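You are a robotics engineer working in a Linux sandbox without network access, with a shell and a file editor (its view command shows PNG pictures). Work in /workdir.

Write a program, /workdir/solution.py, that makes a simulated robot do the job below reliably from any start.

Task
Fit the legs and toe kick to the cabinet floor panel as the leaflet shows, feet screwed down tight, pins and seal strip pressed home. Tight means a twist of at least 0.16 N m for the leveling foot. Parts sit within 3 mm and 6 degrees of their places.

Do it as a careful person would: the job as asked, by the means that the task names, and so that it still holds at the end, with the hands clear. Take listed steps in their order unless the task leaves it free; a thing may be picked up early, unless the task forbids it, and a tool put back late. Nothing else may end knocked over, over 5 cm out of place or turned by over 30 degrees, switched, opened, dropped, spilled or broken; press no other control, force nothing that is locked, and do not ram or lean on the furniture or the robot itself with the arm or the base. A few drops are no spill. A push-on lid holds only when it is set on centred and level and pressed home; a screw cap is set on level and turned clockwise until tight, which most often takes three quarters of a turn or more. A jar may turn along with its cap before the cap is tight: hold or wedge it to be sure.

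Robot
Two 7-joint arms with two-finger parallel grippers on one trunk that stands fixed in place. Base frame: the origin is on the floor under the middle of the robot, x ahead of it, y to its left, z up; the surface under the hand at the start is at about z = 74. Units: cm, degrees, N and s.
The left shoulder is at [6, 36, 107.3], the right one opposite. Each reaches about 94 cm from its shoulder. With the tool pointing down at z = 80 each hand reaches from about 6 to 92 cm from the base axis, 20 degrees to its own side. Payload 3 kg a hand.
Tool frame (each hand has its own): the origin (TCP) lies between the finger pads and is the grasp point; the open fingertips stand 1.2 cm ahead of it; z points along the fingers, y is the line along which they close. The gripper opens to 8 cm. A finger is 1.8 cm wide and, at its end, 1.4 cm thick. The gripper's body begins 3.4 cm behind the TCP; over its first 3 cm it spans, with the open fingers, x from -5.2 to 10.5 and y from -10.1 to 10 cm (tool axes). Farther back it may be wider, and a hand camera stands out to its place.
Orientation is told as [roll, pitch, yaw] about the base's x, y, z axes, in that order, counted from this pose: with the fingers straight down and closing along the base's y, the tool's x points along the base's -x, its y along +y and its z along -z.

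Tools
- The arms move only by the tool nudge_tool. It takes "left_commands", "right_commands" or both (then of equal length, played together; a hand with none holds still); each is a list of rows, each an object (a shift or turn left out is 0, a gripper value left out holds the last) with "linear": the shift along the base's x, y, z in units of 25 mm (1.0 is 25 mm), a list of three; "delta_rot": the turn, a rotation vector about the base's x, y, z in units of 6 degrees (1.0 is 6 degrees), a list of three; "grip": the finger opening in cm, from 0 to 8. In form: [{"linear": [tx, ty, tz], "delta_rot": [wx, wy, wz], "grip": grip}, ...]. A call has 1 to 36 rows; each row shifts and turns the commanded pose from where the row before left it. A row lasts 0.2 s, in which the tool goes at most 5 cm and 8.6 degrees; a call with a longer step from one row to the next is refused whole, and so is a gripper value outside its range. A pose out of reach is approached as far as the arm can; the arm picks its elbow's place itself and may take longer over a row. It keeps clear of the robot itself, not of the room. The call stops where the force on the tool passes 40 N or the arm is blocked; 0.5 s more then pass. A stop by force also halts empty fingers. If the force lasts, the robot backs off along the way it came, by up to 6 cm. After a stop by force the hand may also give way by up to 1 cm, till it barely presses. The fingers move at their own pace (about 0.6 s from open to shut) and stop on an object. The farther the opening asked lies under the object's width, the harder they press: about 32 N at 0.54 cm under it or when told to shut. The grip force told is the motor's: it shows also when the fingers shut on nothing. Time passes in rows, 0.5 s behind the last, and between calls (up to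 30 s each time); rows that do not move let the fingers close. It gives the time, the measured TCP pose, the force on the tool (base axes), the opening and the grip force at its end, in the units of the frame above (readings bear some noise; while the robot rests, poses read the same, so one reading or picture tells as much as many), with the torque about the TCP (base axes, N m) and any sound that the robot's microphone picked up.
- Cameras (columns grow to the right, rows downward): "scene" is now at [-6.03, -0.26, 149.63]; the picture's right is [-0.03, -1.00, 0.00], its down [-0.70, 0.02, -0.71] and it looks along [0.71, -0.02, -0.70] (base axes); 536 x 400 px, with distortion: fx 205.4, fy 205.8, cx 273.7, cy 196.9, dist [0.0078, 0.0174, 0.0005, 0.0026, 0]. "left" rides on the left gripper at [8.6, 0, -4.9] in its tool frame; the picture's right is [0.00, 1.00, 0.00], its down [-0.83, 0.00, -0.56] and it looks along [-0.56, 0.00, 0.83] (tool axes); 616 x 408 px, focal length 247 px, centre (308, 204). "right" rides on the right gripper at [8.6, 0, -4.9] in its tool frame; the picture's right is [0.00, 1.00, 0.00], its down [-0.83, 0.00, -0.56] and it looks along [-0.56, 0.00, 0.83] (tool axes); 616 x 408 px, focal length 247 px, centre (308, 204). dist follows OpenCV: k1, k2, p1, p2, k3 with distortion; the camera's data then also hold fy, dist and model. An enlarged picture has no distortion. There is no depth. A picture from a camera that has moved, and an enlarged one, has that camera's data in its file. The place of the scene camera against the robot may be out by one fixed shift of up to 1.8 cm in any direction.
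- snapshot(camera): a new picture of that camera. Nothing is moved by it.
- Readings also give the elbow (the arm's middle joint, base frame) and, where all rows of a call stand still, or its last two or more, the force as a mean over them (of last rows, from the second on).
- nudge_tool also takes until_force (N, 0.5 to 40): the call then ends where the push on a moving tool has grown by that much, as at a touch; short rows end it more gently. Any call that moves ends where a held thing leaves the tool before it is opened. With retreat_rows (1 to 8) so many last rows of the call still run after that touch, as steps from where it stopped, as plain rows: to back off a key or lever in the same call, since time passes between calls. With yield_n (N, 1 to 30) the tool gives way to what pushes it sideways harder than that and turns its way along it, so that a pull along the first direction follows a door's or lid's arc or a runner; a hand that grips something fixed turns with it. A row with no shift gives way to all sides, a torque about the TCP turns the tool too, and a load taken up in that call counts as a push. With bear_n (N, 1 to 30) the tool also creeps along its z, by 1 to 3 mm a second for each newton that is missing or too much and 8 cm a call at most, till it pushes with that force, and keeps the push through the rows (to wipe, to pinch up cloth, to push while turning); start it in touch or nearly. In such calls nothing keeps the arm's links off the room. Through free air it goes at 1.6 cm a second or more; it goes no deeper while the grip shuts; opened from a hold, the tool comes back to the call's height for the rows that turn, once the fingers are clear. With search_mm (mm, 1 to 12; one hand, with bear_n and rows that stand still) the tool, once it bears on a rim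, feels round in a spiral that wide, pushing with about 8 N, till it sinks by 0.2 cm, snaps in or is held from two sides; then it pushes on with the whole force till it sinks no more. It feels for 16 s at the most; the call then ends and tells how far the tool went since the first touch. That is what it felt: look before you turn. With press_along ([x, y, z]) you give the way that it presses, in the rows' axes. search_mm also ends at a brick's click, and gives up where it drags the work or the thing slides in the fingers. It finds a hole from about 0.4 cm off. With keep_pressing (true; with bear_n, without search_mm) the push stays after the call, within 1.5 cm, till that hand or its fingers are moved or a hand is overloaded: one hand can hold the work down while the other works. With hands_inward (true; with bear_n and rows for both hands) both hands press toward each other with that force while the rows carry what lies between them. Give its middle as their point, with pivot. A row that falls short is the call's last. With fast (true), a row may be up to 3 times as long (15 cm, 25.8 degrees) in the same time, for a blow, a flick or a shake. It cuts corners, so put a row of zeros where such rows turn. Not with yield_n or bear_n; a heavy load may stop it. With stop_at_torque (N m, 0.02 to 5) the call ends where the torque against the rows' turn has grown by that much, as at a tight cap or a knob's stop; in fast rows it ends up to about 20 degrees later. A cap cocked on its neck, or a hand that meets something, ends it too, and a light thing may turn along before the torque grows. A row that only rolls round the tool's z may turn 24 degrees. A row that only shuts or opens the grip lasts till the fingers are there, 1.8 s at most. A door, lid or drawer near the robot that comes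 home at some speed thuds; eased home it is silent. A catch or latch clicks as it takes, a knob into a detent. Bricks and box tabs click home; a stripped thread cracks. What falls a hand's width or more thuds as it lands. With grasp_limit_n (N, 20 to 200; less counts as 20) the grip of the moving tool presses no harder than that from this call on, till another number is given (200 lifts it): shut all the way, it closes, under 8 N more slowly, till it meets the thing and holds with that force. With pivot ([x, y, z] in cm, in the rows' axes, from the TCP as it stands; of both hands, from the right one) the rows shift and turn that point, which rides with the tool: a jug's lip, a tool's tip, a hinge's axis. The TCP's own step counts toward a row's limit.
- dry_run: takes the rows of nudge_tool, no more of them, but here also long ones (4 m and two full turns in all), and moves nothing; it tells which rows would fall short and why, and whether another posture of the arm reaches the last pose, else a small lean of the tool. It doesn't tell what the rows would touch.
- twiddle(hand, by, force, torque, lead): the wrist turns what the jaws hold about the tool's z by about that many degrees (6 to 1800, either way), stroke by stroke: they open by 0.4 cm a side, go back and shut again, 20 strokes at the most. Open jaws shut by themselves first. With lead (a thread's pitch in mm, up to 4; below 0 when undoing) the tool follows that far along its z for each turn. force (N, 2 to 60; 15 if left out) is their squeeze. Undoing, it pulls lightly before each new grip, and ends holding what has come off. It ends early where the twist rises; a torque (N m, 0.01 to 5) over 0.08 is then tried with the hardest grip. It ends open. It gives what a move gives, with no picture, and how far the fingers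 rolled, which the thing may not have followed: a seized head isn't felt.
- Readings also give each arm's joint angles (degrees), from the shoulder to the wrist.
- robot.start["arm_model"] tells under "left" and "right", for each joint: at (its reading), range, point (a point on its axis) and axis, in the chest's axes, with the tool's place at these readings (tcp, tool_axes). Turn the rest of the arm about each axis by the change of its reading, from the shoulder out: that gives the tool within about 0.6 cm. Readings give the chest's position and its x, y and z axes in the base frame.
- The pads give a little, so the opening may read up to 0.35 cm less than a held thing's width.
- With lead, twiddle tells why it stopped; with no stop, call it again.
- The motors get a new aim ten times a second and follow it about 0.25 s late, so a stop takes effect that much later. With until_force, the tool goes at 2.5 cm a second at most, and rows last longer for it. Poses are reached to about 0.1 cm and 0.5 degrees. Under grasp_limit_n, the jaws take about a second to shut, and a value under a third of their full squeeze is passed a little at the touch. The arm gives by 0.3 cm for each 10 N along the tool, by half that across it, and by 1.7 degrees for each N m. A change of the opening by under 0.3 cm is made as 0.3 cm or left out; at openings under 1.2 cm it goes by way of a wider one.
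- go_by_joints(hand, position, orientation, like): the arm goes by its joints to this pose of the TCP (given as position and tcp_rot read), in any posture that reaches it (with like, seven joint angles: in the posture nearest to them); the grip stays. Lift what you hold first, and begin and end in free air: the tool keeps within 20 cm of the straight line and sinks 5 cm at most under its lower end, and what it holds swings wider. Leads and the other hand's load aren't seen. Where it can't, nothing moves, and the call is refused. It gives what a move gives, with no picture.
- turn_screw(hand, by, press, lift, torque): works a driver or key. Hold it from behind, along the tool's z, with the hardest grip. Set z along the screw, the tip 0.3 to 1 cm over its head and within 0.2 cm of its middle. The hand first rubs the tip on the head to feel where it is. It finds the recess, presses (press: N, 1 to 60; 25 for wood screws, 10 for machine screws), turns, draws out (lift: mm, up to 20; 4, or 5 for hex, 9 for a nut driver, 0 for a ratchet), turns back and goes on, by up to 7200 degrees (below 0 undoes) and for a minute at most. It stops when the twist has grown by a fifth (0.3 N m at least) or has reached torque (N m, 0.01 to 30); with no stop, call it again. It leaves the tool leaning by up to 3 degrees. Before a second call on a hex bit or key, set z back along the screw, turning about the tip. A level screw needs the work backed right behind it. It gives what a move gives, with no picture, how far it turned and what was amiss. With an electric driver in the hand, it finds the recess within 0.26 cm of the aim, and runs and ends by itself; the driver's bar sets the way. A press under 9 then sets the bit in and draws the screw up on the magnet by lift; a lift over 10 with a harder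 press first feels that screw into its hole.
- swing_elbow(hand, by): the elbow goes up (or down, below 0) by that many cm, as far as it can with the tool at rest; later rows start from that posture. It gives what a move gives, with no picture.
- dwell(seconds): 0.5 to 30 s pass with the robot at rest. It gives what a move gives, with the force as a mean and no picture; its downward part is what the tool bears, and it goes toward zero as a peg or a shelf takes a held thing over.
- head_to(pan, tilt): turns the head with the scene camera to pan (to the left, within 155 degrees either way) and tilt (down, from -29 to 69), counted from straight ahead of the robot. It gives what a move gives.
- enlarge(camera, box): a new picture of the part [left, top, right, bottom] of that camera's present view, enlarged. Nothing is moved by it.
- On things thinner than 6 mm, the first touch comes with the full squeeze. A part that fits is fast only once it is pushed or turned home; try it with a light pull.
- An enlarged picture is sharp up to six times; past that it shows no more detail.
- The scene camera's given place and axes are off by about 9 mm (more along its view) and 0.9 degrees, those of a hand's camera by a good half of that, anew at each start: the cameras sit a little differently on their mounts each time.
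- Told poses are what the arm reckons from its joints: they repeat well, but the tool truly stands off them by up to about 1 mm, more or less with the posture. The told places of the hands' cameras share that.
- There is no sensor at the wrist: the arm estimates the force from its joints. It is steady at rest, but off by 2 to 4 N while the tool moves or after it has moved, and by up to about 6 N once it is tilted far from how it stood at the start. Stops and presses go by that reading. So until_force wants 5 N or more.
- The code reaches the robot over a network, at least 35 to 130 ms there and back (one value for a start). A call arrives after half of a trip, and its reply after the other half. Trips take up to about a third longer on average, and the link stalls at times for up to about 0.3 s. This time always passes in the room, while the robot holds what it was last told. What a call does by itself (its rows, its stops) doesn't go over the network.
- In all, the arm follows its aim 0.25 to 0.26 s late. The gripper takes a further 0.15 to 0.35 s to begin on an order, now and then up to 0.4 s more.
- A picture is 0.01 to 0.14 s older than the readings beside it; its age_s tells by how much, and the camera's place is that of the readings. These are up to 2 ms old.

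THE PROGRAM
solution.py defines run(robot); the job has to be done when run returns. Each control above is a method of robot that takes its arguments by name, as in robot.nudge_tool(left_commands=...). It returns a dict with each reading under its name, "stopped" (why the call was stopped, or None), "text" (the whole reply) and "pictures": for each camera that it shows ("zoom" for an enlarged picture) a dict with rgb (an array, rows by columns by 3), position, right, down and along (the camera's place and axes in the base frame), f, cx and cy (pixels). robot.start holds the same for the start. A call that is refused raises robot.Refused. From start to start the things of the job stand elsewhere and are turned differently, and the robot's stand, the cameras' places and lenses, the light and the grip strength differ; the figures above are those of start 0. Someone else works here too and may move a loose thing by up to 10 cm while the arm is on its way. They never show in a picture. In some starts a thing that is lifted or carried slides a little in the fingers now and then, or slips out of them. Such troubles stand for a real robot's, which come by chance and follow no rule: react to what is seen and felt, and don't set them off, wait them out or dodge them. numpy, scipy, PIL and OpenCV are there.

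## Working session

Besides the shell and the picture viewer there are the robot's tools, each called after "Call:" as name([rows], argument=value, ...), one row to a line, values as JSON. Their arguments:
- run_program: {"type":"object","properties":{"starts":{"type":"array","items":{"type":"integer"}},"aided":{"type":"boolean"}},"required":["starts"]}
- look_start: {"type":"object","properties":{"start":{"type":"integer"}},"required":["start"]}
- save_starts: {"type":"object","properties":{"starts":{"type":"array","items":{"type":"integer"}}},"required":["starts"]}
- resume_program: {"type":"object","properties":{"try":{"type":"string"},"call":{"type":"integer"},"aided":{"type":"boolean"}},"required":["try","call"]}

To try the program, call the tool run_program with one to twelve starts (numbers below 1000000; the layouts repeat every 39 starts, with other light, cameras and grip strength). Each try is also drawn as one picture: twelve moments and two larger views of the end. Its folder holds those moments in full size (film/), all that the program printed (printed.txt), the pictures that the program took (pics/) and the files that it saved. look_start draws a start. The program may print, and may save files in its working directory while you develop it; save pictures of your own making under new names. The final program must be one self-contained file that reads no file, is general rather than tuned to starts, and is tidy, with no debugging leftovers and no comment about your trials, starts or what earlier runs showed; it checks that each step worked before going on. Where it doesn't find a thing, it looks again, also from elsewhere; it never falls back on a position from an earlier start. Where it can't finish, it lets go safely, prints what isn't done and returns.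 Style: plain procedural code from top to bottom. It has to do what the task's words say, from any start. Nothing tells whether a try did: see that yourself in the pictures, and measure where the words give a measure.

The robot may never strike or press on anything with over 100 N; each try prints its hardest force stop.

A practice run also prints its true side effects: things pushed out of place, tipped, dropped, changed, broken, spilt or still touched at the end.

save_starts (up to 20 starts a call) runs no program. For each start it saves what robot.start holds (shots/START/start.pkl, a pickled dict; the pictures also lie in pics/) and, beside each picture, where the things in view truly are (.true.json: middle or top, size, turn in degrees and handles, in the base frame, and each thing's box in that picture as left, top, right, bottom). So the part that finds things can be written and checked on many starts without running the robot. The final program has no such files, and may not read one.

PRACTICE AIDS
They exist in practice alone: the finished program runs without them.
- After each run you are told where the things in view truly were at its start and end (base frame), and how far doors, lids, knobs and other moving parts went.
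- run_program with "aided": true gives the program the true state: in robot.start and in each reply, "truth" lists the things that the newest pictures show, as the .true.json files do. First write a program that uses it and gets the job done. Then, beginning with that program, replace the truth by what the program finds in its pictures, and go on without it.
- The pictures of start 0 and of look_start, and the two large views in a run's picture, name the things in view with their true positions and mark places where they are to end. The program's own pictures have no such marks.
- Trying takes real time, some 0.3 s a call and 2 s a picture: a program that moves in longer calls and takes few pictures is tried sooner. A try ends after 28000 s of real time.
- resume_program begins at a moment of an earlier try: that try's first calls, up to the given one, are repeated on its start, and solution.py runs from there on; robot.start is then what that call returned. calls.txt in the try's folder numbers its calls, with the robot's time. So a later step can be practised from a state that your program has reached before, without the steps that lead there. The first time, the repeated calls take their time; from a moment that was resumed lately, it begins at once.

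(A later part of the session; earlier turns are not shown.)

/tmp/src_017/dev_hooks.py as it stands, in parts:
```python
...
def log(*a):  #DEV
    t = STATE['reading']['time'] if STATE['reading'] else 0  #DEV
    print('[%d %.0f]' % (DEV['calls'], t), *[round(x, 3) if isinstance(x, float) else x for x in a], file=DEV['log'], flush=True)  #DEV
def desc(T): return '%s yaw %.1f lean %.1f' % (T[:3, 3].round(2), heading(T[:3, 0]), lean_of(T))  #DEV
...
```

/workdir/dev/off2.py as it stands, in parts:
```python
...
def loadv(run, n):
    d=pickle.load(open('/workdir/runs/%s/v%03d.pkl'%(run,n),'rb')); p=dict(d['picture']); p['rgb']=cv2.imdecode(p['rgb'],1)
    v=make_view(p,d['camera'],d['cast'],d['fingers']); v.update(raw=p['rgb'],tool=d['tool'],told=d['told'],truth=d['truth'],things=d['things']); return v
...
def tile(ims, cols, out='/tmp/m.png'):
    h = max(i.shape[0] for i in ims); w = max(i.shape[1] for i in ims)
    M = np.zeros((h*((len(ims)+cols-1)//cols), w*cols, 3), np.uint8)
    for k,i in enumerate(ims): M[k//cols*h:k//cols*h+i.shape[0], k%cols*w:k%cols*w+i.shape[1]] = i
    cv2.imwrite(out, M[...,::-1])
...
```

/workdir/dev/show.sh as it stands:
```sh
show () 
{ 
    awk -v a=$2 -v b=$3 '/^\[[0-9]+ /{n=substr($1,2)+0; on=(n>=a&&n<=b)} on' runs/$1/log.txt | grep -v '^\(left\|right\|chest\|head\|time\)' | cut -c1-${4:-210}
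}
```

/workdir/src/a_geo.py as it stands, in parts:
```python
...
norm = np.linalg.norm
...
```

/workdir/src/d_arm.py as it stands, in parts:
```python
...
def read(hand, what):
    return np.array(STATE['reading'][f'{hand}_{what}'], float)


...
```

View /tmp/m.png

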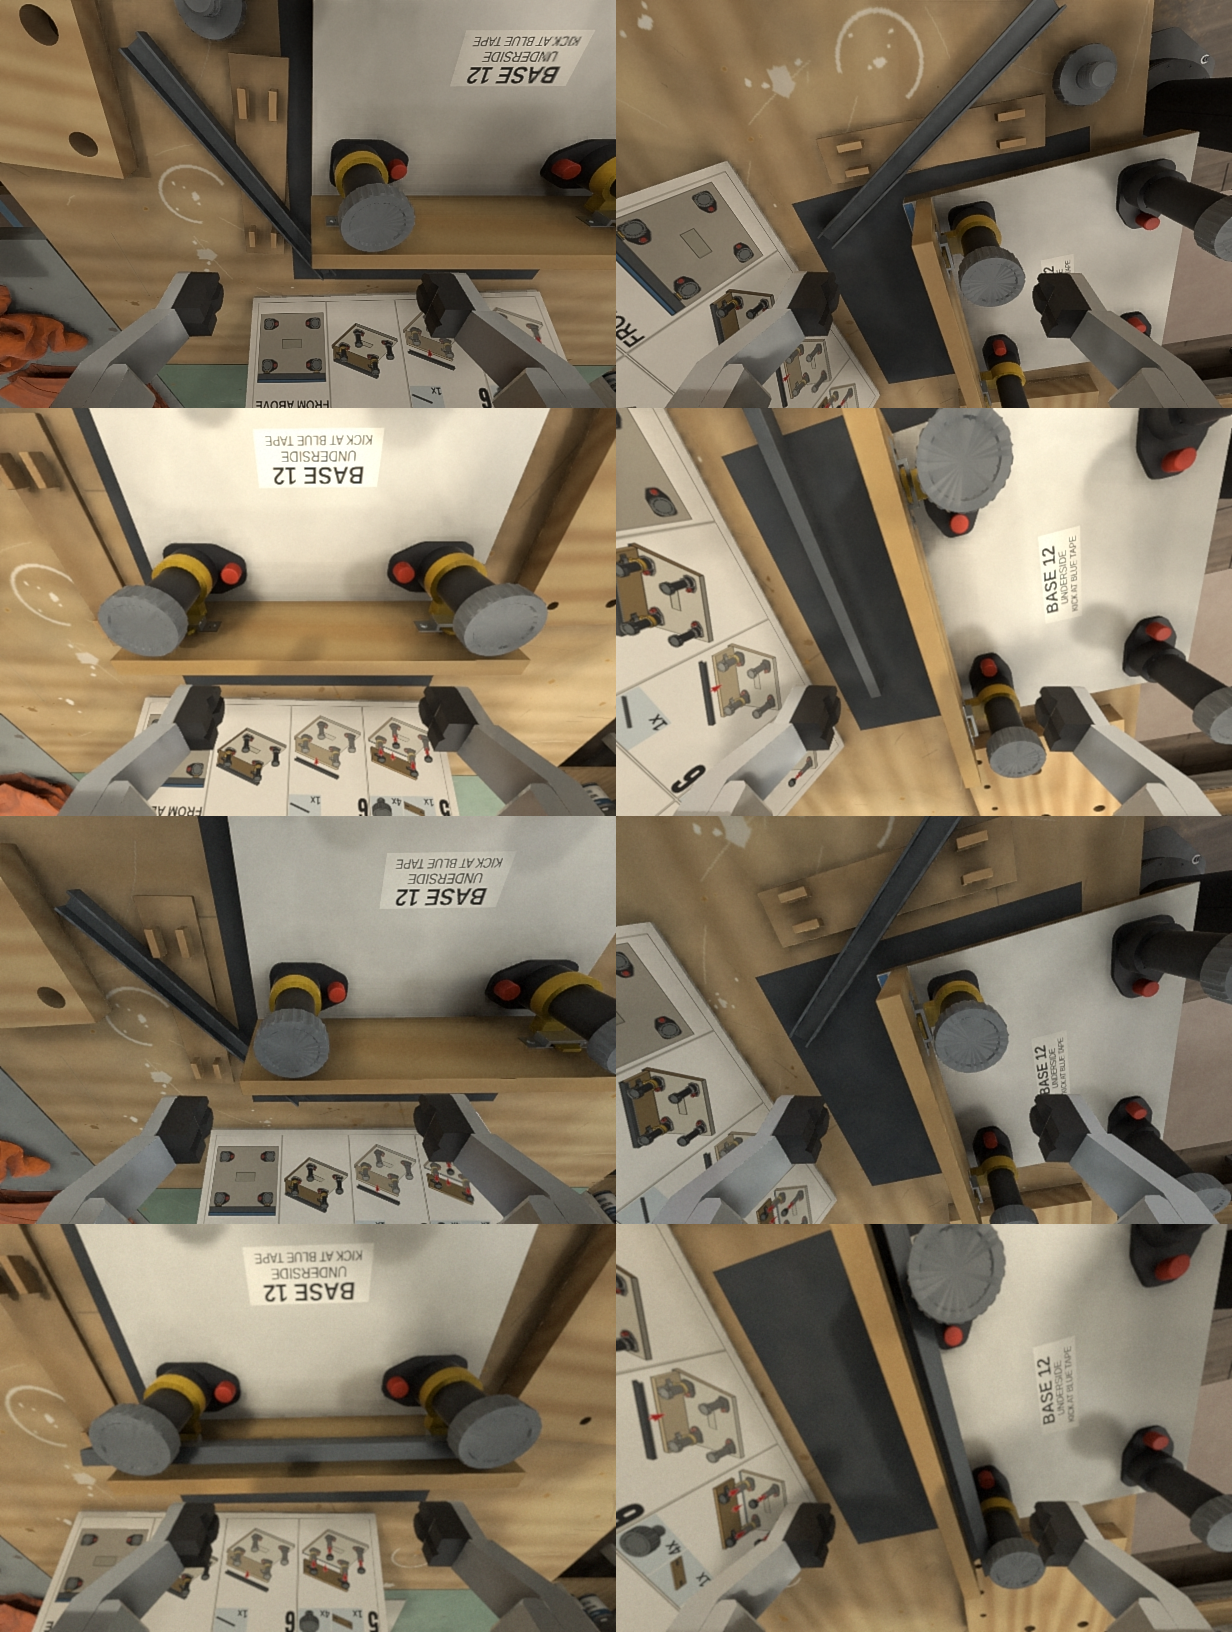

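```bash
cd /workdir; cat > /tmp/s.py <<'E'
import glob,re
for f in sorted(glob.glob('runs/*/log.txt')):
    L=open(f).read().splitlines()
    for i,l in enumerate(L):
        if 'TROUBLE' in l and 'slipped' in l:
            # find last grip
            prev=[x for x in L[max(0,i-14):i] if re.match(r'\[\d+ \d+\]\s+\. ',x)]
            fa=next((x for x in L[i:] if 'found again' in x),'')
            print(f.split('/')[1], l[:70]); 
            for x in prev[-3:]: print('      ',x[:200])
            print('   ->',fa[:150])
E
python3 /tmp/s.py; ls runs | wc -l
```

```text
012_start2 [241 424] TROUBLE the leg slipped out of the fingers
       [239 421]     . l 1  [93.64 24.95 80.65] [ -0.2 -34.4   1.4] F [-0.2  0.1  0. ] g 3.15 38.6 
       [240 422]     . l 4  [93.66 24.95 83.16] [ -0.2 -34.3   1.3] F [-0.2  0.  -1. ] g 3.15 39.1 
       [241 424]     . l 19  [90.22 21.9  86.57] [ -0.2 -34.4   1.3] F [0.8 0.2 1.1] g 0.0 29.9 {'stopped': 'stopped in row 4 (left hand): the held thing left the tool'}
   -> 
017_start1 [121 316] TROUBLE the pin slipped out of the fingers
       [119 313]     . l 4 {'until_force': 10} [74.42 20.02 78.  ] [  -0.1    0.  -121. ] F [0.3 0.8 1.4] g 2.85 0.0 
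       [120 315]     . l 1  [74.42 20.03 78.  ] [  -0.1    0.  -121. ] F [0.4 0.9 1.4] g 1.38 32.8 
       [121 316]     . l 4  [74.36 19.98 80.5 ] [  -0.1    0.  -121. ] F [1.  0.5 0.7] g 0.0 25.7 {'stopped': 'stopped in row 4 (left hand): the held thing left the tool'}
   -> [128 332] found again pin [74.45 20.07 76.61] yaw -1.5 lean 1.1 0.901 ('cabinet leg', [82.1, 21.4, 77.6], -53.0, 0, [74.0, 81.2])
017_start1 [256 596] TROUBLE the leg slipped out of the fingers
       [254 592]     . l 1  [90.02 29.86 80.08] [  0.1 -24.  -45.2] F [1.6 0.7 0.5] g 3.1 32.8 
       [255 594]     . l 4  [90.01 29.89 82.57] [  0.  -23.9 -45.1] F [1.  0.8 1.2] g 3.1 33.1 
       [256 596]     . l 25  [90.01 29.91 89.52] [  0.1 -24.  -45.1] F [1.8 1.7 0.7] g 0.0 25.0 {'stopped': 'stopped in row 4 (left hand): the held thing left the tool'}
   -> [263 609] found again leg [90.07 29.95 73.97] yaw 17.9 lean 0.4 0.575 ('cabinet leg', [90.0, 29.9, 77.6], -73.0, 0, [74.0, 81.2])
017_start1 [287 686] TROUBLE the leg slipped out of the fingers
       [285 680]     . l 1  [92.37 40.58 80.14] [ -0.2 -24.5  10.7] F [1.2 0.3 1.3] g 3.1 33.0 
       [286 682]     . l 4  [92.39 40.58 82.61] [ -0.2 -24.4  10.7] F [ 1.6  0.8 -0.2] g 2.85 24.6 
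       [287 686]     . l 18  [52.97 10.94 85.96] [  0.  -24.  -61.2] F [ 1.7 -0.1  1.8] g 0.0 25.8 {'stopped': 'stopped in row 18 (left hand): the held thing left the tool'}
   -> [300 727] found again leg [60.13 16.02 76.74] yaw -93.0 lean 88.6 0.719 ('cabinet leg', [56.4, 16.1, 76.7], -92.0, 89, [74.5, 78.9])
018_start1 [145 364] TROUBLE the socket slipped out of the fingers
       [143 357]     . l 1  [67.59 35.57 78.54] [ 0.   0.1 59.6] F [0.4 0.8 1.7] g 4.05 32.8 
       [144 358]     . l 4  [67.58 35.62 81.04] [ 0.   0.1 59.6] F [0.2 0.9 1.3] g 4.05 33.1 
       [145 364]     . l 27  [69.84 -9.88 81.95] [   0.2    0.  -114.8] F [1.  0.9 1.2] g 1.62 0.0 {'stopped': 'stopped in row 25 (left hand): the held thing left the tool'}
   -> [153 384] found again socket [69.35 -4.78 77.04] yaw 116.7 lean 15.3 0.753 ('leg socket', [68.7, -3.6, 77.3], 117.0, 15, [74.7, 79.8])
018_start16 [214 438] TROUBLE the leg slipped out of the fingers
       [212 435]     . l 1  [84.69 26.77 80.17] [ 0.  -0.6 22.3] F [ 1.5 -0.8  0.7] g 3.09 33.1 
       [213 436]     . l 4  [84.67 26.76 82.61] [ 0.1 -0.6 22.3] F [ 0.3 -0.6 -2.8] g 3.09 32.9 
       [214 438]     . l 10  [82.41 24.37 85.9 ] [ 0.1 -0.4 23.2] F [0.9 0.1 0.9] g 0.0 23.7 {'stopped': 'stopped in row 4 (left hand): the held thing left the tool'}
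   -> [221 450] found again leg [84.42 19.66 75.52] yaw -128.8 lean 89.6 0.726 ('cabinet leg', [87.1, 17.3, 75.5], 50.0, 90, [73.6, 77.5])
018_start18 [93 220] TROUBLE the socket slipped out of the fingers
       [91 217]     . l 1  [66.45 26.58 78.71] [  0.3   0.3 -28.4] F [ 0.  -0.2  0.3] g 4.06 33.9 
       [92 218]     . l 4  [66.44 26.58 81.16] [  0.3   0.3 -28.4] F [-1.4  0.1 -0.2] g 4.06 33.8 
       [93 220]     . l 8  [69.77 11.19 80.76] [  0.1  -0.1 -14.6] F [-0.5 -1.2 -1.5] g 3.07 0.1 {'stopped': 'stopped in row 8 (left hand): the held thing left the tool'}
   -> [100 232] found again socket [69.83 11.21 76.76] yaw -95.1 lean 11.8 0.716 ('leg socket', [69.6, 10.0, 77.1], -96.0, 12, [74.7, 79.5])
018_start18 [389 1171] TROUBLE the seal slipped out of the fingers
       [387 1168]     . r 1  [ 72.42 -28.92  75.9 ] [ 0.2 -0.2 -0.3] F [-1.8  0.6  0.7] g 2.12 34.6 
       [388 1170]     . r 4  [ 72.38 -28.84  78.35] [ 0.2 -0.1 -0.3] F [-1.6 -1.1 -1.6] g 2.12 33.7 
       [389 1171]     . r 20  [ 72.38 -28.83  87.72] [ 0.2 -0.3 -0.2] F [-0.4 -1.1 -0.1] g 0.0 26.1 {'stopped': 'stopped in row 5 (right hand): the held thing left the tool'}
   -> [396 1182] found again seal [ 75.84 -28.85  74.05] yaw 89.5 lean 0.6 0.773 ('toe kick clip', [69.7, -10.8, 79.7], -91.0, 0, [78.0, 81.4])
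018_start18 [403 1222] TROUBLE the seal slipped out of the fingers
       [401 1220]     . r 1  [ 75.92 -28.74  75.52] [-0.5  0.2 -0.3] F [ 0.3 -1.7  0.2] g 2.12 34.3 
       [402 1221]     . r 4  [ 75.92 -28.73  77.92] [-0.5  0.2 -0.3] F [-1.2  1.2 -1.5] g 2.12 34.4 
       [403 1222]     . r 20  [ 75.93 -28.75  84.31] [-0.5  0.2 -0.3] F [-1.6 -0.3  0.2] g 0.0 24.3 {'stopped': 'stopped in row 4 (right hand): the held thing left the tool'}
   -> [410 1233] found again seal [ 75.88 -28.93  74.02] yaw 89.4 lean 0.5 0.78 ('toe kick clip', [69.7, -10.8, 79.7], -91.0, 0, [78.0, 81.4])
018_start5 [338 980] TROUBLE the foot slipped out of the fingers
       [336 977]     . r 1  [ 68.39 -42.43  78.04] [-0.3  0.  14.2] F [-1.2 -0.6  1.3] g 4.64 32.7 
       [337 979]     . r 4  [ 68.31 -42.37  80.46] [-0.3  0.  14.3] F [-1.4 -0.3  1. ] g 4.64 32.6 
       [338 980]     . r 18  [ 68.39 -42.41  87.21] [-0.3  0.  14.2] F [-0.5  0.4  0.7] g 0.91 0.0 {'stopped': 'stopped in row 4 (right hand): the held thing left the tool'}
   -> [345 992] found again foot [ 68.31 -42.37  76.61] yaw 2.8 lean 0.1 0.55 ('toe kick board', [73.9, -22.0, 78.7], -5.0, 0, [74.6, 82.9])
019_start12 [234 464] TROUBLE the leg slipped out of the fingers
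       [232 458]     . l 1  [90.68 26.3  80.16] [ -0.4 -20.7  -5.4] F [-1.2 -0.5 -0.1] g 3.11 30.5 
       [233 459]     . l 4  [90.65 26.28 82.6 ] [ -0.4 -20.6  -5.4] F [-0.5  0.  -0.4] g 3.11 31.1 
       [234 464]     . l 19  [56.63 -8.05 85.86] [ -0.2 -20.3 -13.3] F [-1.2 -0.1 -0.4] g 0.0 22.7 {'stopped': 'stopped in row 17 (left hand): the held thing left the tool'}
   -> [242 482] found again leg [62.89 -1.64 75.77] yaw 7.9 lean 0.2 0.715 ('cabinet leg', [63.0, -1.6, 79.4], -81.0, 0, [75.8, 83.0])
019_start3 [229 485] TROUBLE the leg slipped out of the fingers
       [227 479]     . l 1  [82.48 35.02 80.14] [  0.   -0.2 -15.1] F [ 0.4 -2.3  1.7] g 2.96 38.1 
       [228 481]     . l 4  [82.5  35.05 82.57] [  0.   -0.1 -15. ] F [ 0.  -1.4 -0.5] g 2.96 38.0 
       [229 485]     . l 25  [58.08 -2.22 90.6 ] [  0.3  -0.1 -27.7] F [ 0.3 -2.2 -0.9] g 0.0 28.0 {'stopped': 'stopped in row 19 (left hand): the held thing left the tool'}
   -> [236 496] found again leg [61.17  2.77 75.79] yaw -4.5 lean 0.3 0.739 ('cabinet leg', [61.2, 2.8, 79.4], -94.0, 0, [75.8, 83.0])
019_start39 [197 412] TROUBLE the leg slipped out of the fingers
       [195 410]     . l 1  [81.79 18.04 80.14] [ -0.1   0.  -56.1] F [ 0.8  1.6 -0.6] g 3.21 34.8 
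       [196 411]     . l 4  [81.79 17.99 82.66] [ -0.1   0.  -56.1] F [ 0.7  0.9 -2.1] g 3.21 35.1 
       [197 412]     . l 13  [79.91 13.42 85.88] [  0.   -0.1 -61.7] F [ 2.1  0.7 -0.1] g 0.0 27.0 {'stopped': 'stopped in row 4 (left hand): the held thing left the tool'}
   -> [204 425] found again leg [81.72 15.21 75.56] yaw -13.7 lean 89.9 0.577 ('cabinet leg', [80.8, 11.6, 75.5], -14.0, 90, [73.6, 77.5])
019_start40 [231 463] TROUBLE the leg slipped out of the fingers
       [229 458]     . l 1  [89.87 30.01 80.15] [  0.2 -15.3   0. ] F [-0.2  0.3  0.8] g 3.11 30.2 
       [230 460]     . l 4  [89.91 30.01 82.64] [  0.2 -15.3   0. ] F [-1.   1.  -1.7] g 3.11 30.0 
       [231 463]     . l 25  [75.29 13.65 90.53] [  0.2 -15.5  -6. ] F [-0.9  0.1 -0.2] g 0.0 21.9 {'stopped': 'stopped in row 13 (left hand): the held thing left the tool', 'heard': 'thud'}
   -> [238 474] found again leg [81.68 17.67 75.62] yaw 89.1 lean 90.0 0.622 ('cabinet leg', [85.4, 17.5, 75.5], -91.0, 90, [73.6, 77.5])
020_start83 [435 1192] TROUBLE the leg slipped out of the fingers
       [433 1189]     . l 1  [87.51 37.09 76.2 ] [  1.4 -35.   66.8] F [ 2.3 -0.8 -0.1] g 3.02 41.8 
       [434 1190]     . l 4  [87.56 37.11 78.67] [  1.5 -35.   66.8] F [ 2.7  0.1 -0.3] g 3.02 41.8 
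       [435 1192]     . l 17  [86.74 36.1  83.39] [  0.1 -31.3  68.1] F [ 1.5  1.3 -0.2] g 0.0 32.9 {'stopped': 'stopped in row 4 (left hand): the held thing left the tool'}
   -> [442 1205] found again leg [85.1  35.05 75.6 ] yaw -40.0 lean 90.0 0.724 ('cabinet leg', [87.5, 37.8, 75.5], -40.0, 90, [73.6, 77.5])
020_start88 [67 182] TROUBLE the socket slipped out of the fingers
       [65 175]     . l 1  [59.52 39.77 78.63] [-0.3 -0.1 81.1] F [-0.2  1.   2.4] g 4.07 33.8 
       [66 176]     . l 4  [59.48 39.76 81.12] [-0.3 -0.1 81.1] F [1.  0.7 1.1] g 4.07 34.0 
       [67 182]     . l 27  [ 65.53 -13.14  80.71] [ -0.2  -0.4 -98.7] F [ 0.9 -0.4  1.1] g 0.0 0.0 {'stopped': 'stopped in row 27 (left hand): the held thing left the tool'}
   -> [75 202] found again socket [ 65.22 -11.21  76.93] yaw 98.1 lean 0.1 0.752 ('leg socket', [65.2, -10.1, 77.5], 99.0, 0, [75.8, 79.1])
78
```

```bash
cd /workdir; for s in 78 83 88 92; do echo "=== $s"; grep -E 'TROUBLE|DROPPED|found again|shove|GIVEN' runs/020_start$s/log.txt | grep -v 'test drop' | cut -c1-190 | head -34; done
```

```text
=== 78
[67 185] DROPPED socket [58.78  2.37 80.04] yaw 144.6 lean 0.3
[99 366] found again socket [60.35  5.04 78.51] yaw -125.2 lean 103.5 0.425 ('leg socket', [59.5, 8.2, 76.3], -90.0, 0, [74.7, 78.0])
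[99 366] shove socket left [  55.5    6.6   77.6 -105.    -0.   -15.     0. ] [ 1.732 -1.     0.   ]
[122 507] found again socket [97.7  -6.16 80.07] yaw 151.9 lean 37.9 0.692 ('cabinet leg', [81.8, 18.0, 77.6], -57.0, 0, [74.0, 81.2])
[122 507] TROUBLE the socket lies where no hand can get at it
[128 548] found again socket [97.89  6.7  80.5 ] yaw -125.4 lean 38.8 0.733 ('cabinet leg', [81.8, 18.0, 77.6], -57.0, 0, [74.0, 81.2])
[128 548] TROUBLE the socket lies where no hand can get at it
[135 590] found again socket [98.47 -6.25 79.9 ] yaw 142.3 lean 34.4 0.735 ('cabinet leg', [81.8, 18.0, 77.6], -57.0, 0, [74.0, 81.2])
[135 590] TROUBLE the socket lies where no hand can get at it
[142 632] found again socket [96.96  3.96 79.74] yaw 86.3 lean 38.8 0.742 ('cabinet leg', [81.8, 18.0, 77.6], -57.0, 0, [74.0, 81.2])
[142 632] TROUBLE the socket lies where no hand can get at it
[149 674] found again socket [96.68  3.66 80.03] yaw 78.5 lean 35.5 0.519 ('cabinet leg', [81.8, 18.0, 77.6], -57.0, 0, [74.0, 81.2])
[149 674] TROUBLE the socket lies where no hand can get at it
[156 712] found again socket [96.62 -7.94 80.04] yaw 100.7 lean 34.6 0.754 ('toe kick board', [72.7, -22.1, 78.7], 0.0, 0, [74.6, 82.9])
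[156 712] TROUBLE the socket lies where no hand can get at it
[163 754] found again socket [96.58 -8.14 79.8 ] yaw 99.4 lean 37.3 0.586 ('toe kick board', [72.7, -22.1, 78.7], 0.0, 0, [74.6, 82.9])
[163 754] TROUBLE the socket lies where no hand can get at it
[170 789] found again socket [97.2  -6.96 80.46] yaw 98.8 lean 30.8 0.591 ('cabinet leg', [81.8, 18.0, 77.6], -57.0, 0, [74.0, 81.2])
[170 789] TROUBLE the socket lies where no hand can get at it
=== 83
[96 238] DROPPED socket [69.22 14.35 79.09] yaw -89.6 lean 0.2
[103 250] found again socket [70.26 19.19 76.21] yaw -168.4 lean 179.7 0.697 ('leg socket', [69.2, 19.0, 75.7], -169.0, 180, [74.0, 77.3])
[103 250] shove socket left [64.2 19.  75.4  0.   0.  -0.   0. ] [8. 0. 0.]
[113 302] found again socket [76.85 20.87 76.25] yaw -139.5 lean 179.1 0.7 ('leg socket', [76.1, 20.1, 75.7], -139.0, 180, [74.0, 77.3])
[113 302] shove socket left [  79.1   25.5   77.4 -180.    -0.   -15.     0. ] [-1.    -1.732  0.   ]
[124 362] found again socket [76.56 20.37 76.21] yaw -138.2 lean 178.5 0.729 ('leg socket', [75.8, 19.6, 75.7], -138.0, 180, [74.0, 77.3])
[124 362] shove socket left [71.6 22.  75.4 75.   0.  -0.   0. ] [ 6.928 -4.     0.   ]
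[134 414] found again socket [82.41 17.86 76.21] yaw -132.2 lean 178.5 0.668 ('leg socket', [81.7, 17.0, 75.7], -132.0, 180, [74.0, 77.3])
[156 479] found again socket [60.61  0.7  78.3 ] yaw 178.5 lean 99.9 0.656 ('leg socket', [59.6, 0.2, 77.7], 179.0, 100, [73.9, 81.5])
[173 544] found again socket [65.87  0.58 77.07] yaw -153.0 lean 32.0 0.77 ('leg socket', [65.0, -0.2, 77.3], -153.0, 32, [74.0, 80.6])
[209 638] DROPPED pin [55.35  9.88 80.64] yaw -39.5 lean 0.6
[216 651] found again pin [61.75 20.53 74.8 ] yaw 40.8 lean 87.8 0.59 ('leg socket', [69.8, 10.1, 76.3], -90.0, 0, [74.7, 78.0])
[232 702] found again pin [63.03  0.33 76.52] yaw -97.2 lean 91.5 0.724 ('cabinet floor panel', [62.4, 0.0, 74.9], -90.0, 0, [74.0, 75.8])
[303 837] DROPPED pin [70.47  2.5  80.68] yaw -36.3 lean 0.5
[310 851] found again pin [74.61 -8.08 76.59] yaw -86.3 lean 90.0 0.779 ('locking pin', [75.0, -8.1, 76.6], -85.0, 90, [75.6, 77.5])
[351 936] DROPPED leg [78.   21.98 79.7 ] yaw 16.0 lean 0.6
[358 948] found again leg [85.97 31.76 75.54] yaw 161.0 lean 90.0 0.712 ('cabinet leg', [87.1, 35.2, 75.5], -19.0, 90, [73.6, 77.5])
[366 982] TROUBLE the leg did not come to lie between the fingers
[373 995] found again leg [85.86 31.8  75.54] yaw 161.6 lean 90.1 0.72 ('cabinet leg', [87.1, 35.2, 75.5], -19.0, 90, [73.6, 77.5])
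[380 1021] TROUBLE the leg did not come to lie between the fingers
[387 1035] found again leg [85.85 31.79 75.61] yaw 161.6 lean 90.1 0.668 ('cabinet leg', [87.1, 35.2, 75.5], -19.0, 90, [73.6, 77.5])
[394 1065] TROUBLE the leg did not come to lie between the fingers
[401 1080] found again leg [85.86 31.78 75.54] yaw 161.9 lean 90.2 0.605 ('cabinet leg', [87.1, 35.2, 75.5], -19.0, 90, [73.6, 77.5])
[407 1103] TROUBLE the leg did not come to lie between the fingers
[414 1116] found again leg [85.84 31.81 75.6 ] yaw 161.0 lean 90.3 0.579 ('cabinet leg', [87.1, 35.2, 75.5], -19.0, 90, [73.6, 77.5])
[420 1146] TROUBLE the leg did not come to lie between the fingers
[427 1160] found again leg [88.91 40.22 75.54] yaw -25.4 lean 89.6 0.551 ('cabinet leg', [86.9, 35.3, 75.5], -22.0, 90, [73.6, 77.5])
[435 1192] TROUBLE the leg slipped out of the fingers
[442 1205] found again leg [85.1  35.05 75.6 ] yaw -40.0 lean 90.0 0.724 ('cabinet leg', [87.5, 37.8, 75.5], -40.0, 90, [73.6, 77.5])
[461 1251] found again leg [62.16  1.67 75.51] yaw 80.2 lean 89.8 0.579 ('cabinet leg', [65.8, 1.1, 75.5], -99.0, 90, [73.6, 77.5])
[461 1251] TROUBLE the leg lies where no hand can get at it
[468 1292] found again leg [62.17  1.68 75.54] yaw 83.1 lean 90.6 0.544 ('cabinet leg', [65.8, 1.1, 75.5], -99.0, 90, [73.6, 77.5])
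[468 1292] TROUBLE the leg lies where no hand can get at it
=== 88
[67 182] TROUBLE the socket slipped out of the fingers
[75 202] found again socket [ 65.22 -11.21  76.93] yaw 98.1 lean 0.1 0.752 ('leg socket', [65.2, -10.1, 77.5], 99.0, 0, [75.8, 79.1])
[109 298] DROPPED socket [69.52 11.2  78.61] yaw -89.2 lean 0.3
[116 311] found again socket [69.4  12.99 76.89] yaw -88.9 lean 0.5 0.71 ('leg socket', [69.6, 11.9, 77.5], -89.0, 0, [75.8, 79.1])
[170 433] DROPPED pin [61.59  7.31 79.85] yaw -36.5 lean 0.4
[195 503] found again pin [66.67 20.78 74.65] yaw 85.8 lean 91.8 0.583 ('leg socket', [69.9, 10.1, 76.4], -89.0, 0, [74.7, 78.0])
[211 552] found again pin [63.19  1.42 76.59] yaw -164.9 lean 89.4 0.682 ('cabinet floor panel', [62.4, 0.0, 74.9], -90.0, 0, [74.0, 75.8])
[239 612] TROUBLE the pin does not sit in its place
[246 626] found again pin [53.13 -7.75 77.46] yaw 1.6 lean 12.0 0.8 ('locking pin', [53.2, -7.7, 77.2], 88.0, 10, [75.6, 78.8])
[273 681] DROPPED pin [69.56  7.74 79.86] yaw -74.4 lean 0.2
[280 694] found again pin [68.83 11.53 77.36] yaw -79.0 lean 19.1 0.587 ('locking pin', [69.7, 11.2, 77.5], -164.0, 48, [75.7, 79.3])
[280 694] TROUBLE the pin lies where no hand can get at it
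[287 725] found again pin [69.21 11.48 77.31] yaw -0.3 lean 16.2 0.512 ('locking pin', [69.7, 11.2, 77.5], -164.0, 48, [75.7, 79.3])
[294 746] TROUBLE the pin did not come to lie between the fingers
[307 777] found again pin [69.3  11.22 77.8 ] yaw 151.3 lean 50.0 0.717 ('locking pin', [69.7, 11.2, 77.5], -161.0, 47, [75.7, 79.3])
[307 777] TROUBLE the pin lies where no hand can get at it
[313 804] found again pin [69.46 11.21 77.78] yaw 149.6 lean 48.4 0.706 ('locking pin', [69.7, 11.2, 77.5], -161.0, 47, [75.7, 79.3])
[313 804] TROUBLE the pin lies where no hand can get at it
[320 829] found again pin [69.46 11.2  77.76] yaw 145.9 lean 47.8 0.625 ('locking pin', [69.7, 11.2, 77.5], -161.0, 47, [75.7, 79.3])
[320 829] TROUBLE the pin lies where no hand can get at it
[327 852] found again pin [69.47 11.21 77.73] yaw 148.5 lean 47.9 0.614 ('locking pin', [69.7, 11.2, 77.5], -161.0, 47, [75.7, 79.3])
[327 852] TROUBLE the pin lies where no hand can get at it
[334 874] found again pin [69.48 11.23 77.75] yaw 146.4 lean 47.9 0.543 ('locking pin', [69.7, 11.2, 77.5], -161.0, 47, [75.7, 79.3])
[334 874] TROUBLE the pin lies where no hand can get at it
[335 888] GIVEN UP pin 2
[403 1043] TROUBLE the leg did not go into its place
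[410 1063] found again leg [63.23  0.16 75.75] yaw 1.9 lean 0.2 0.667 ('cabinet leg', [63.3, 0.2, 79.4], -87.0, 0, [75.8, 83.0])
[445 1182] TROUBLE the leg did not go into its place
[452 1202] found again leg [63.43 -0.13 75.75] yaw 1.1 lean 0.4 0.681 ('cabinet leg', [63.5, 0.0, 79.4], -89.0, 0, [75.8, 83.0])
[487 1318] TROUBLE the leg did not go into its place
[494 1337] found again leg [63.4  -0.06 75.75] yaw 1.1 lean 0.4 0.711 ('cabinet leg', [63.5, 0.0, 79.4], -89.0, 0, [75.8, 83.0])
[529 1454] TROUBLE the leg did not go into its place
[536 1473] found again leg [63.79  0.16 75.74] yaw 92.2 lean 0.4 0.72 ('cabinet leg', [63.9, 0.2, 79.4], -90.0, 0, [75.8, 83.0])
[571 1593] TROUBLE the leg did not go into its place
=== 92
[53 153] DROPPED socket [65.22 10.59 78.76] yaw -86.3 lean 0.2
[60 166] found again socket [63.98 13.32 77.07] yaw -87.6 lean 15.0 0.734 ('leg socket', [64.2, 12.2, 77.3], -89.0, 15, [74.7, 79.8])
[217 462] DROPPED pin [69.74  7.69 80.56] yaw -73.8 lean 0.7
[224 475] found again pin [69.69  9.36 79.75] yaw 0.8 lean 0.2 0.832 ('locking pin', [69.8, 9.5, 79.5], -167.0, 0, [78.0, 81.0])
[250 531] DROPPED pin [70.09 -6.57 80.65] yaw -42.8 lean 0.4
[257 545] found again pin [68.49  0.15 77.14] yaw -2.7 lean 179.4 0.703 ('locking pin', [68.7, 0.3, 77.3], 59.0, 180, [75.8, 78.7])
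[279 593] found again pin [64.    0.52 76.61] yaw 5.6 lean 91.4 0.789 ('locking pin', [64.3, 0.7, 76.6], 134.0, 90, [75.5, 77.6])
[321 673] TROUBLE the pin does not sit in its place
[328 688] found again pin [69.01 -7.49 77.57] yaw 0.3 lean 10.2 0.811 ('locking pin', [69.2, -7.4, 77.3], -145.0, 11, [75.7, 78.9])
[399 818] DROPPED leg [52.49 10.98 79.62] yaw 1.2 lean 0.1
[430 986] found again leg [68.73 14.41 78.89] yaw 5.0 lean 6.4 0.447 ('cabinet leg', [69.8, 11.2, 79.9], -89.0, 0, [76.3, 83.5])
[432 1015] TROUBLE the leg is not where it was
[476 1250] found again leg [ 68.81 -14.66  78.87] yaw 27.4 lean 9.0 0.399 ('cabinet leg', [70.0, -11.1, 79.9], -89.0, 0, [76.3, 83.5])
[479 1277] TROUBLE the leg is not where it was
[528 1520] found again leg [ 63.72 -17.6   75.27] yaw -139.8 lean 91.1 0.389 ('toe kick board', [72.0, -22.6, 78.7], 1.0, 0, [74.6, 82.9])
[528 1520] TROUBLE the leg lies where no hand can get at it
[581 1797] TROUBLE the leg was not found again
[634 2078] TROUBLE the leg was not found again
[668 2263] found again leg [ 63.89 -17.11  76.13] yaw 93.2 lean 86.5 0.426 ('cabinet leg', [70.0, -11.1, 79.9], -89.0, 0, [76.3, 83.5])
[668 2263] shove leg left [  64.9  -12.4   78.6 -180.   -21.2  -21.2    0. ] [ 1.    -1.732  0.   ]
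[712 2502] found again leg [ 63.41 -16.93  76.39] yaw 91.7 lean 89.3 0.417 ('cabinet leg', [70.0, -11.1, 79.9], -89.0, 0, [76.3, 83.5])
[712 2502] shove leg left [ 61.7 -13.8  78.4  30.  -10.6 -10.6   0. ] [ 1.732 -1.     0.   ]
[767 2800] TROUBLE the leg was not found again
[818 3054] TROUBLE the leg was not found again
```

```bash
cd /workdir; . dev/show.sh; show 020_start83 358 366 250 | grep -v 'stage one'; echo ...; show 020_start83 442 461 250 | grep -v 'stage one'
```

```text
[358 948]     view 90 left 247.0
[358 948] refit work by [-0.107  0.015  0.014] [-0. -0. -0.] score 0.655
[358 948] search leg 31 [('[85.97 31.76 75.54] yaw 161.0 lean 90.0', 0.71), ('[88.47 38.9  75.41] yaw 162.3 lean 89.8', 0.51), ('[85.45 30.17 75.49] yaw 165.4 lean 90.9', 0.44), ('[87.92 37.32 75.44] yaw 159.1 lean 90.3', 0.4)]
[358 948] found again leg [85.97 31.76 75.54] yaw 161.0 lean 90.0 0.712 ('cabinet leg', [87.1, 35.2, 75.5], -19.0, 90, [73.6, 77.5])
[358 948] choose leg left cost 5.783 [87.4 35.8 76.4 70.9 18.9 -6.5  0. ] [ 64.2  -0.2  78.2 -13.6  -4.7 -19.4   0. ] open 4.6 at [-0.82  0.2   4.29]
[359 948] dry every row is in reach
[359 948] choose leg left cost 5.858 [87.4 35.8 76.4 70.9 18.9 -6.5  0. ] [ 64.   -0.5  78.2 -43.6 -13.8 -14.5   0. ] open 4.6 at [-0.82  0.2   4.29]
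[360 948] dry every row is in reach
[361 977]     . l 15  [87.29 35.87 80.95] [ -0.1 -19.7  70.7] F [1.9 0.  1.3] g 4.6 0.0 
[362 977]     view 91 left 247.0
[362 977] refit leg by [-0.102  0.076 -0.035] [0.9 2.5 0.3] score 0.661
[363 979]     . l 4 {'until_force': 12} [86.92 35.89 78.06] [  2.8 -20.2  70.2] F [1.7 0.2 1.6] g 4.6 0.1 
[364 980]     . l 4 {'until_force': 10} [86.88 35.89 77.1 ] [  3.  -20.1  70.2] F [ 2.2 -0.6  1.5] g 4.6 0.1 {'left hand out of reach, approached as far as the arm can': 'row 3 (row 3: the arm is stretched; short by 0.5 cm and 0.0 degrees)'}
[365 981]     . l 1  [86.91 35.85 77.14] [  2.9 -20.1  70.1] F [ 1.8 -0.8  0.8] g 4.6 0.1 
[366 982]     . l 2  [86.87 35.85 81.56] [  2.9 -20.1  70.1] F [ 0.8  0.4 -0.4] g 4.6 0.0 
[366 982] TROUBLE the leg did not come to lie between the fingers
...
[442 1205]     view 114 left 247.0
[442 1205] refit work by [-0.017 -0.012 -0.013] [-0.  -0.  -0.1] score 0.707
[442 1205] search leg 25 [('[85.1  35.05 75.6 ] yaw -40.0 lean 90.0', 0.72), ('[90.9  41.91 75.56] yaw 157.3 lean 89.4', 0.53), ('[89.72 40.73 76.  ] yaw -35.7 lean 95.5', 0.43), ('[84.15 33.8  75.32] yaw -23.9 lean 86.4', 0.4)]
[442 1205] found again leg [85.1  35.05 75.6 ] yaw -40.0 lean 90.0 0.724 ('cabinet leg', [87.5, 37.8, 75.5], -40.0, 90, [73.6, 77.5])
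[442 1205] choose leg left cost 5.254 [ 88.   38.5  75.8  49.9  19.1 -16.1   0. ] [ 62.9  -0.2  77.7 -15.6  -6.7 -24.1   0. ] open 4.6 at [-0.18 -0.04  4.52]
[443 1205] dry every row is in reach
[444 1224]     . l 12  [87.99 38.54 80.25] [ -0.3 -24.8  50.1] F [1.  1.3 0.9] g 4.56 0.2 
[445 1224]     view 115 left 247.0
[445 1224] refit leg by [ 0.007  0.025 -0.023] [-0.4 -0.4  0.2] score 0.635
[446 1226]     . l 3 {'until_force': 12} [87.98 38.51 77.44] [ -0.3 -24.8  50.1] F [ 2.9 -0.2  2.1] g 4.56 0.1 
[447 1227]     . l 4 {'until_force': 10} [88.07 38.58 75.65] [ -0.2 -24.8  50.1] F [ 2.2 -0.2  1.5] g 4.56 0.1 
[448 1229]     . l 1  [88.08 38.54 75.67] [ -0.3 -24.8  50.1] F [ 2.  -0.7  1.9] g 3.07 41.7 
[449 1230]     . l 4  [88.07 38.49 78.16] [ -0.2 -24.8  50.1] F [-1.3  0.8  0.6] g 3.07 42.3 
[450 1234]     . l 18  [63.    0.14 80.84] [  1.6 -25.  -16.4] F [ 1.  12.3 14.2] g 2.9 41.8 
[451 1235]     . l 1  [63.12 -0.13 80.74] [  0.9 -25.3 -15.7] F [ 2.4 16.1 24.5] g 2.95 41.4 
[452 1236]     . l 1  [63.13 -0.22 80.65] [  0.2 -25.3 -16.1] F [ 3.8 18.2 32.2] g 2.99 42.0 
[453 1237]     . l 12 {'until_force': 7} [63.15 -0.17 80.57] [  0.4 -25.6 -16.5] F [0.8 5.6 1.4] g 2.94 42.0 {'stopped': 'stopped in row 3 (left hand): the force on the tool passed its limit at 42 N (the readings are from after the stop)', 'stops so 
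[454 1238]     . l 1  [63.16 -0.19 80.57] [  0.6 -25.5 -16.7] F [0.3 1.7 0. ] g 3.94 0.1 {'stops so far': '1, the hardest at 42 N'}
[455 1240]     . l 5  [63.28 -0.28 84.98] [  0.1 -25.7 -16.5] F [1.  0.1 2.4] g 3.94 0.0 {'stops so far': '1, the hardest at 42 N'}
[455 1240] CHECKPOINT leg2_8 call 455
[456 1242]     . l 10  [56.79  0.07 91.75] [-0.2  0.1  0.3] F [0.4 1.1 1.1] g 7.94 0.0 {'stops so far': '1, the hardest at 42 N'}
[457 1242]     view 116 left 247.0
[458 1246]     . l 14  [61.55  2.56 92.48] [  0.   10.1 -75.2] F [ 0.6 -0.7  1.4] g 7.94 0.0 {'stops so far': '1, the hardest at 42 N'}
[459 1246]     view 117 left 247.0
[460 1251]     . l 20  [58.62 -4.04 91.84] [ 0.2  0.  50.2] F [ 1.5 -0.2  2.5] g 7.94 0.1 {'stops so far': '1, the hardest at 42 N'}
[461 1251]     view 118 left 247.0
[461 1251] refit work by [-0.053 -0.074 -0.001] [-0.   0.   0.1] score 0.08
[461 1251] search leg 25 [('[62.16  1.67 75.51] yaw 80.2 lean 89.8', 0.58), ('[69.47  0.68 76.04] yaw -93.1 lean 94.7', 0.38), ('[63.75  0.47 76.95] yaw -27.5 lean 87.4', 0.31), ('[62.43 -1.8  82.97] yaw 87.4 lean 175.3', 0.28)]
[461 1251] found again leg [62.16  1.67 75.51] yaw 80.2 lean 89.8 0.579 ('cabinet leg', [65.8, 1.1, 75.5], -99.0, 90, [73.6, 77.5])
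[461 1251] TROUBLE the leg lies where no hand can get at it
```

```bash
cd /workdir; cat > /tmp/a.py <<'E'
exec(open('/workdir/dev/off2.py').read())
run='020_start83'
ims=[loadv(run,k)['raw'] for k in (112,115,116,117)]
tile(ims,2)
v=loadv(run,115)
for t in v['things']: print(t['kind'],t['state'],desc(t['pose']))
for t in loadv(run,116)['truth']: print(t['name'],t['centre'],t['yaw'],t['tilt'])
E
python3 /tmp/a.py
```

```text
panel fixed [61.26  0.55 75.94] yaw -0.3 lean 0.0
foot loose [ 67.44 -34.21  76.6 ] yaw 2.2 lean 0.0
foot loose [ 59.71 -43.11  76.6 ] yaw -0.4 lean 0.0
foot loose [ 68.17 -42.34  76.6 ] yaw 2.1 lean 0.0
foot loose [ 59.   -34.96  76.6 ] yaw -3.0 lean 0.0
clip loose [ 85.13 -44.53  74.  ] yaw -0.5 lean 0.0
clip loose [ 76.49 -35.66  74.  ] yaw 20.9 lean 0.0
seal loose [ 72.69 -27.78  74.  ] yaw 89.9 lean 0.0
board loose [ 73.97 -21.63  74.6 ] yaw 84.5 lean 0.0
socket fitted [ 51.5  -10.59  75.94] yaw 89.7 lean 0.0
socket fitted [51.63 11.81 75.94] yaw -90.3 lean 0.0
socket fitted [68.62 11.71 75.94] yaw -90.3 lean 0.0
socket fitted [ 68.5  -10.69  75.94] yaw 89.7 lean 0.0
pin fitted [68.6   8.11 76.44] yaw -30.3 lean 0.0
pin fitted [51.52 -6.99 76.44] yaw -30.3 lean 0.0
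pin fitted [68.52 -7.09 76.44] yaw -105.3 lean 0.0
pin fitted [51.6   8.21 76.44] yaw 44.7 lean 0.0
leg fitted [ 68.5  -10.69  76.44] yaw 89.7 lean 0.0
leg loose [93.26 24.34 73.95] yaw 34.9 lean 0.0
leg loose [85.1  35.05 75.6 ] yaw -40.0 lean 90.0
leg loose [91.99 40.91 73.95] yaw 5.1 lean 0.0
socket tray fixed [65.29 34.22 74.  ] yaw 1.2 lean 0.0
foot tray fixed [ 63.58 -38.66  74.  ] yaw 5.1 lean 0.0
rest fixed [ 73.97 -21.63  74.  ] yaw 84.5 lean 0.0
leaflet fixed [91.75 -9.44 74.29] yaw -0.9 lean 90.3
cabinet floor panel [56.0, -16.5, 74.9] -91.0 0
leg socket [46.2, -26.3, 76.3] 88.0 0
cabinet leg [92.2, 40.9, 77.6] -85.0 0
leg socket [46.7, -6.2, 76.3] -92.0 0
cabinet leg [65.8, 1.1, 75.5] -99.0 90
leg socket [63.3, -26.7, 76.3] 89.0 0
cabinet leg [93.4, 24.3, 77.6] -54.0 0
leg socket [63.7, -6.6, 76.3] -91.0 0
cabinet leg [63.3, -27.8, 79.9] -91.0 0
toe kick clip [77.0, -41.0, 75.7] -72.0 0
toe kick clip [85.9, -44.6, 75.7] -91.0 0
toe kick board [72.7, -34.8, 78.7] -1.0 0
locking pin [63.3, -24.2, 76.0] -90.0 0
leveling foot [59.4, -41.3, 76.3] -91.0 0
locking pin [63.6, -9.0, 76.0] -121.0 0
leveling foot [59.2, -49.5, 76.3] -91.0 0
```

View /tmp/m.png

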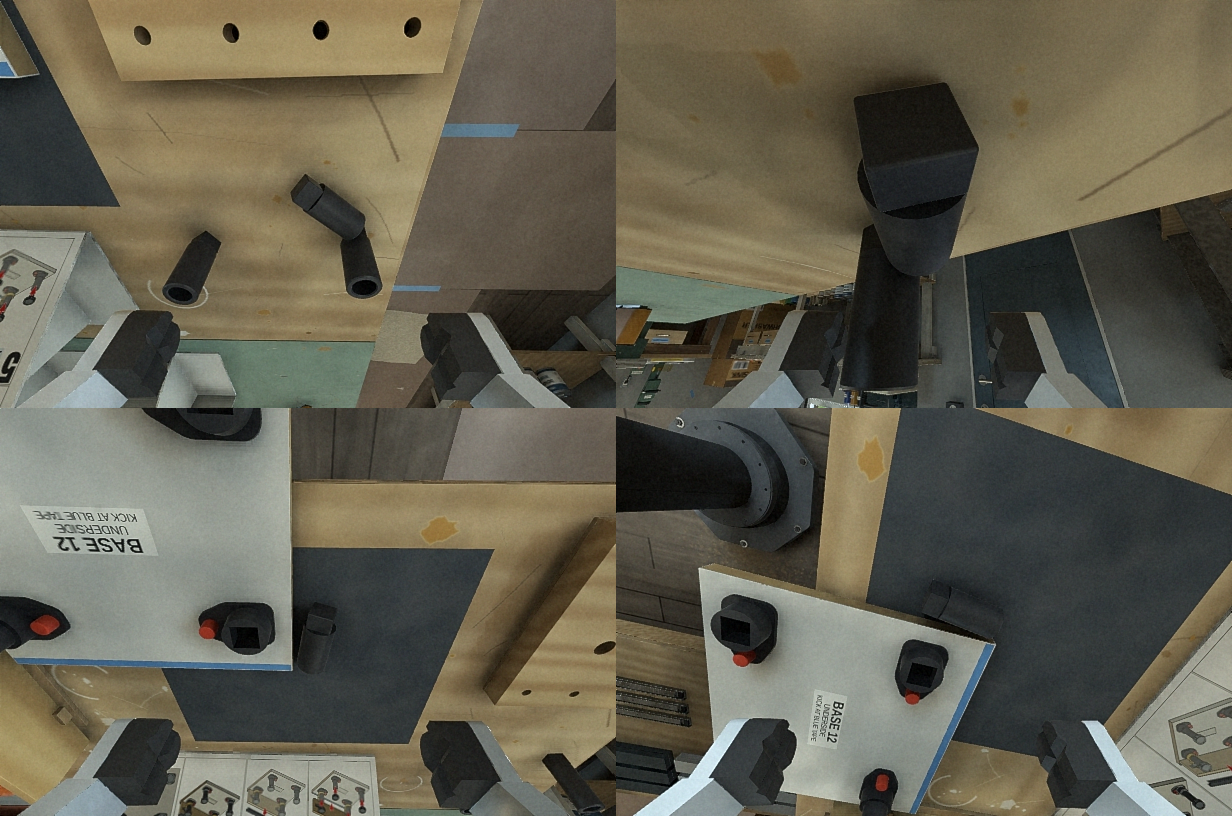

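```bash
cd /workdir; cat > /tmp/s.py <<'E'
import glob,re,numpy as np
n=0
for f in sorted(glob.glob('runs/01[789]*/log.txt')+glob.glob('runs/02*/log.txt')):
    for l in open(f):
        m=re.match(r'\[(\d+) \d+\] held (\w+) by \[(.*?)\] \[(.*?)\] score (.*)',l)
        if m:
            n+=1
            a=np.array(m[3].split(),float); r=np.array(m[4].split(),float)
            if np.linalg.norm(a)>0.3 or np.linalg.norm(r[:2])>4: print(f.split('/')[1],m[1],m[2],a,r,m[5])
print(n)
E
python3 /tmp/s.py
```

```text
017_start14 365 board [ 0.073 -0.13  -0.266] [-0.2 -0.5 -0.9] 0.461 1
017_start6 159 pin [0.025 0.024 0.356] [-0.1  0.3 -0.3] 0.351 2
018_start1 101 socket [ 0.019 -0.021  0.509] [-0.1 -0.8  2.5] 0.668 1 0.668
018_start1 168 socket [-0.347 -0.006 -0.013] [-0.1  7.2  8. ] 0.567 11 0.188
018_start10 307 foot [-0.035  0.079  0.314] [ 0.  -0.4 -1. ] 0.635 1 0.635
018_start16 475 seal [-0.461 -0.066 -0.077] [-0.1  0.1  0.2] 0.663 1 0.663
018_start17 358 board [ 0.19  -0.004  1.685] [ 3.1  1.5 -0.1] 0.655 28 0.494
018_start18 370 board [ 0.483 -0.025 -0.14 ] [ 0.1  0.6 -0.5] 0.725 1 0.725
018_start2 68 socket [ 0.004 -0.047  0.384] [ 0.2 -2.  -2.2] 0.565 1 0.565
018_start2 316 foot [0.025 0.015 0.331] [-0.1 -0.7 -0.8] 0.593 1 0.593
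018_start5 324 foot [-0.008  0.017  0.603] [-0.1 -0.  -0.5] 0.537 1 0.537
018_start5 353 foot [-0.017  0.017  0.618] [-0.  -0.5 -0.5] 0.53 1 0.53
018_start6 338 foot [-0.01   0.091  0.344] [-0.2 -0.3  0.8] 0.585 1 0.585
018_start6 385 seal [ 0.318 -0.047 -0.047] [ 0.1 -0.2 -0.6] 0.629 1 0.629
019_start15 362 board [ 0.314 -0.016 -0.111] [-0.3  0.5 -0.7] 0.789
019_start3 326 foot [-0.071  0.076  0.792] [ 0.1 -0.6  1.6] 0.651
019_start3 380 board [ 0.322  0.02  -0.086] [ 0.2 -0.  -0.6] 0.75
019_start3 403 seal [ 0.348 -0.062  0.078] [ 0.6 -0.2 -0.6] 0.687
019_start39 405 seal [ 0.301 -0.031 -0.029] [ 0.3 -0.3 -0.6] 0.625
019_start45 109 socket [ 0.077 -0.01   0.349] [ 0.4 -2.8 -2. ] 0.626
019_start9 383 seal [ 0.28  -0.095 -0.154] [ 0.6 -0.  -0.6] 0.699
020_start88 220 pin [-0.288 -0.011  0.122] [ 0.5  0.  -0.4] 0.655
020_start88 474 leg [-0.108  0.024  0.004] [ 1.2 -4.5  0.6] 0.5
020_start95 162 pin [ 0.05  -0.     0.031] [ 1.6 -4.5  1. ] 0.567
707
```

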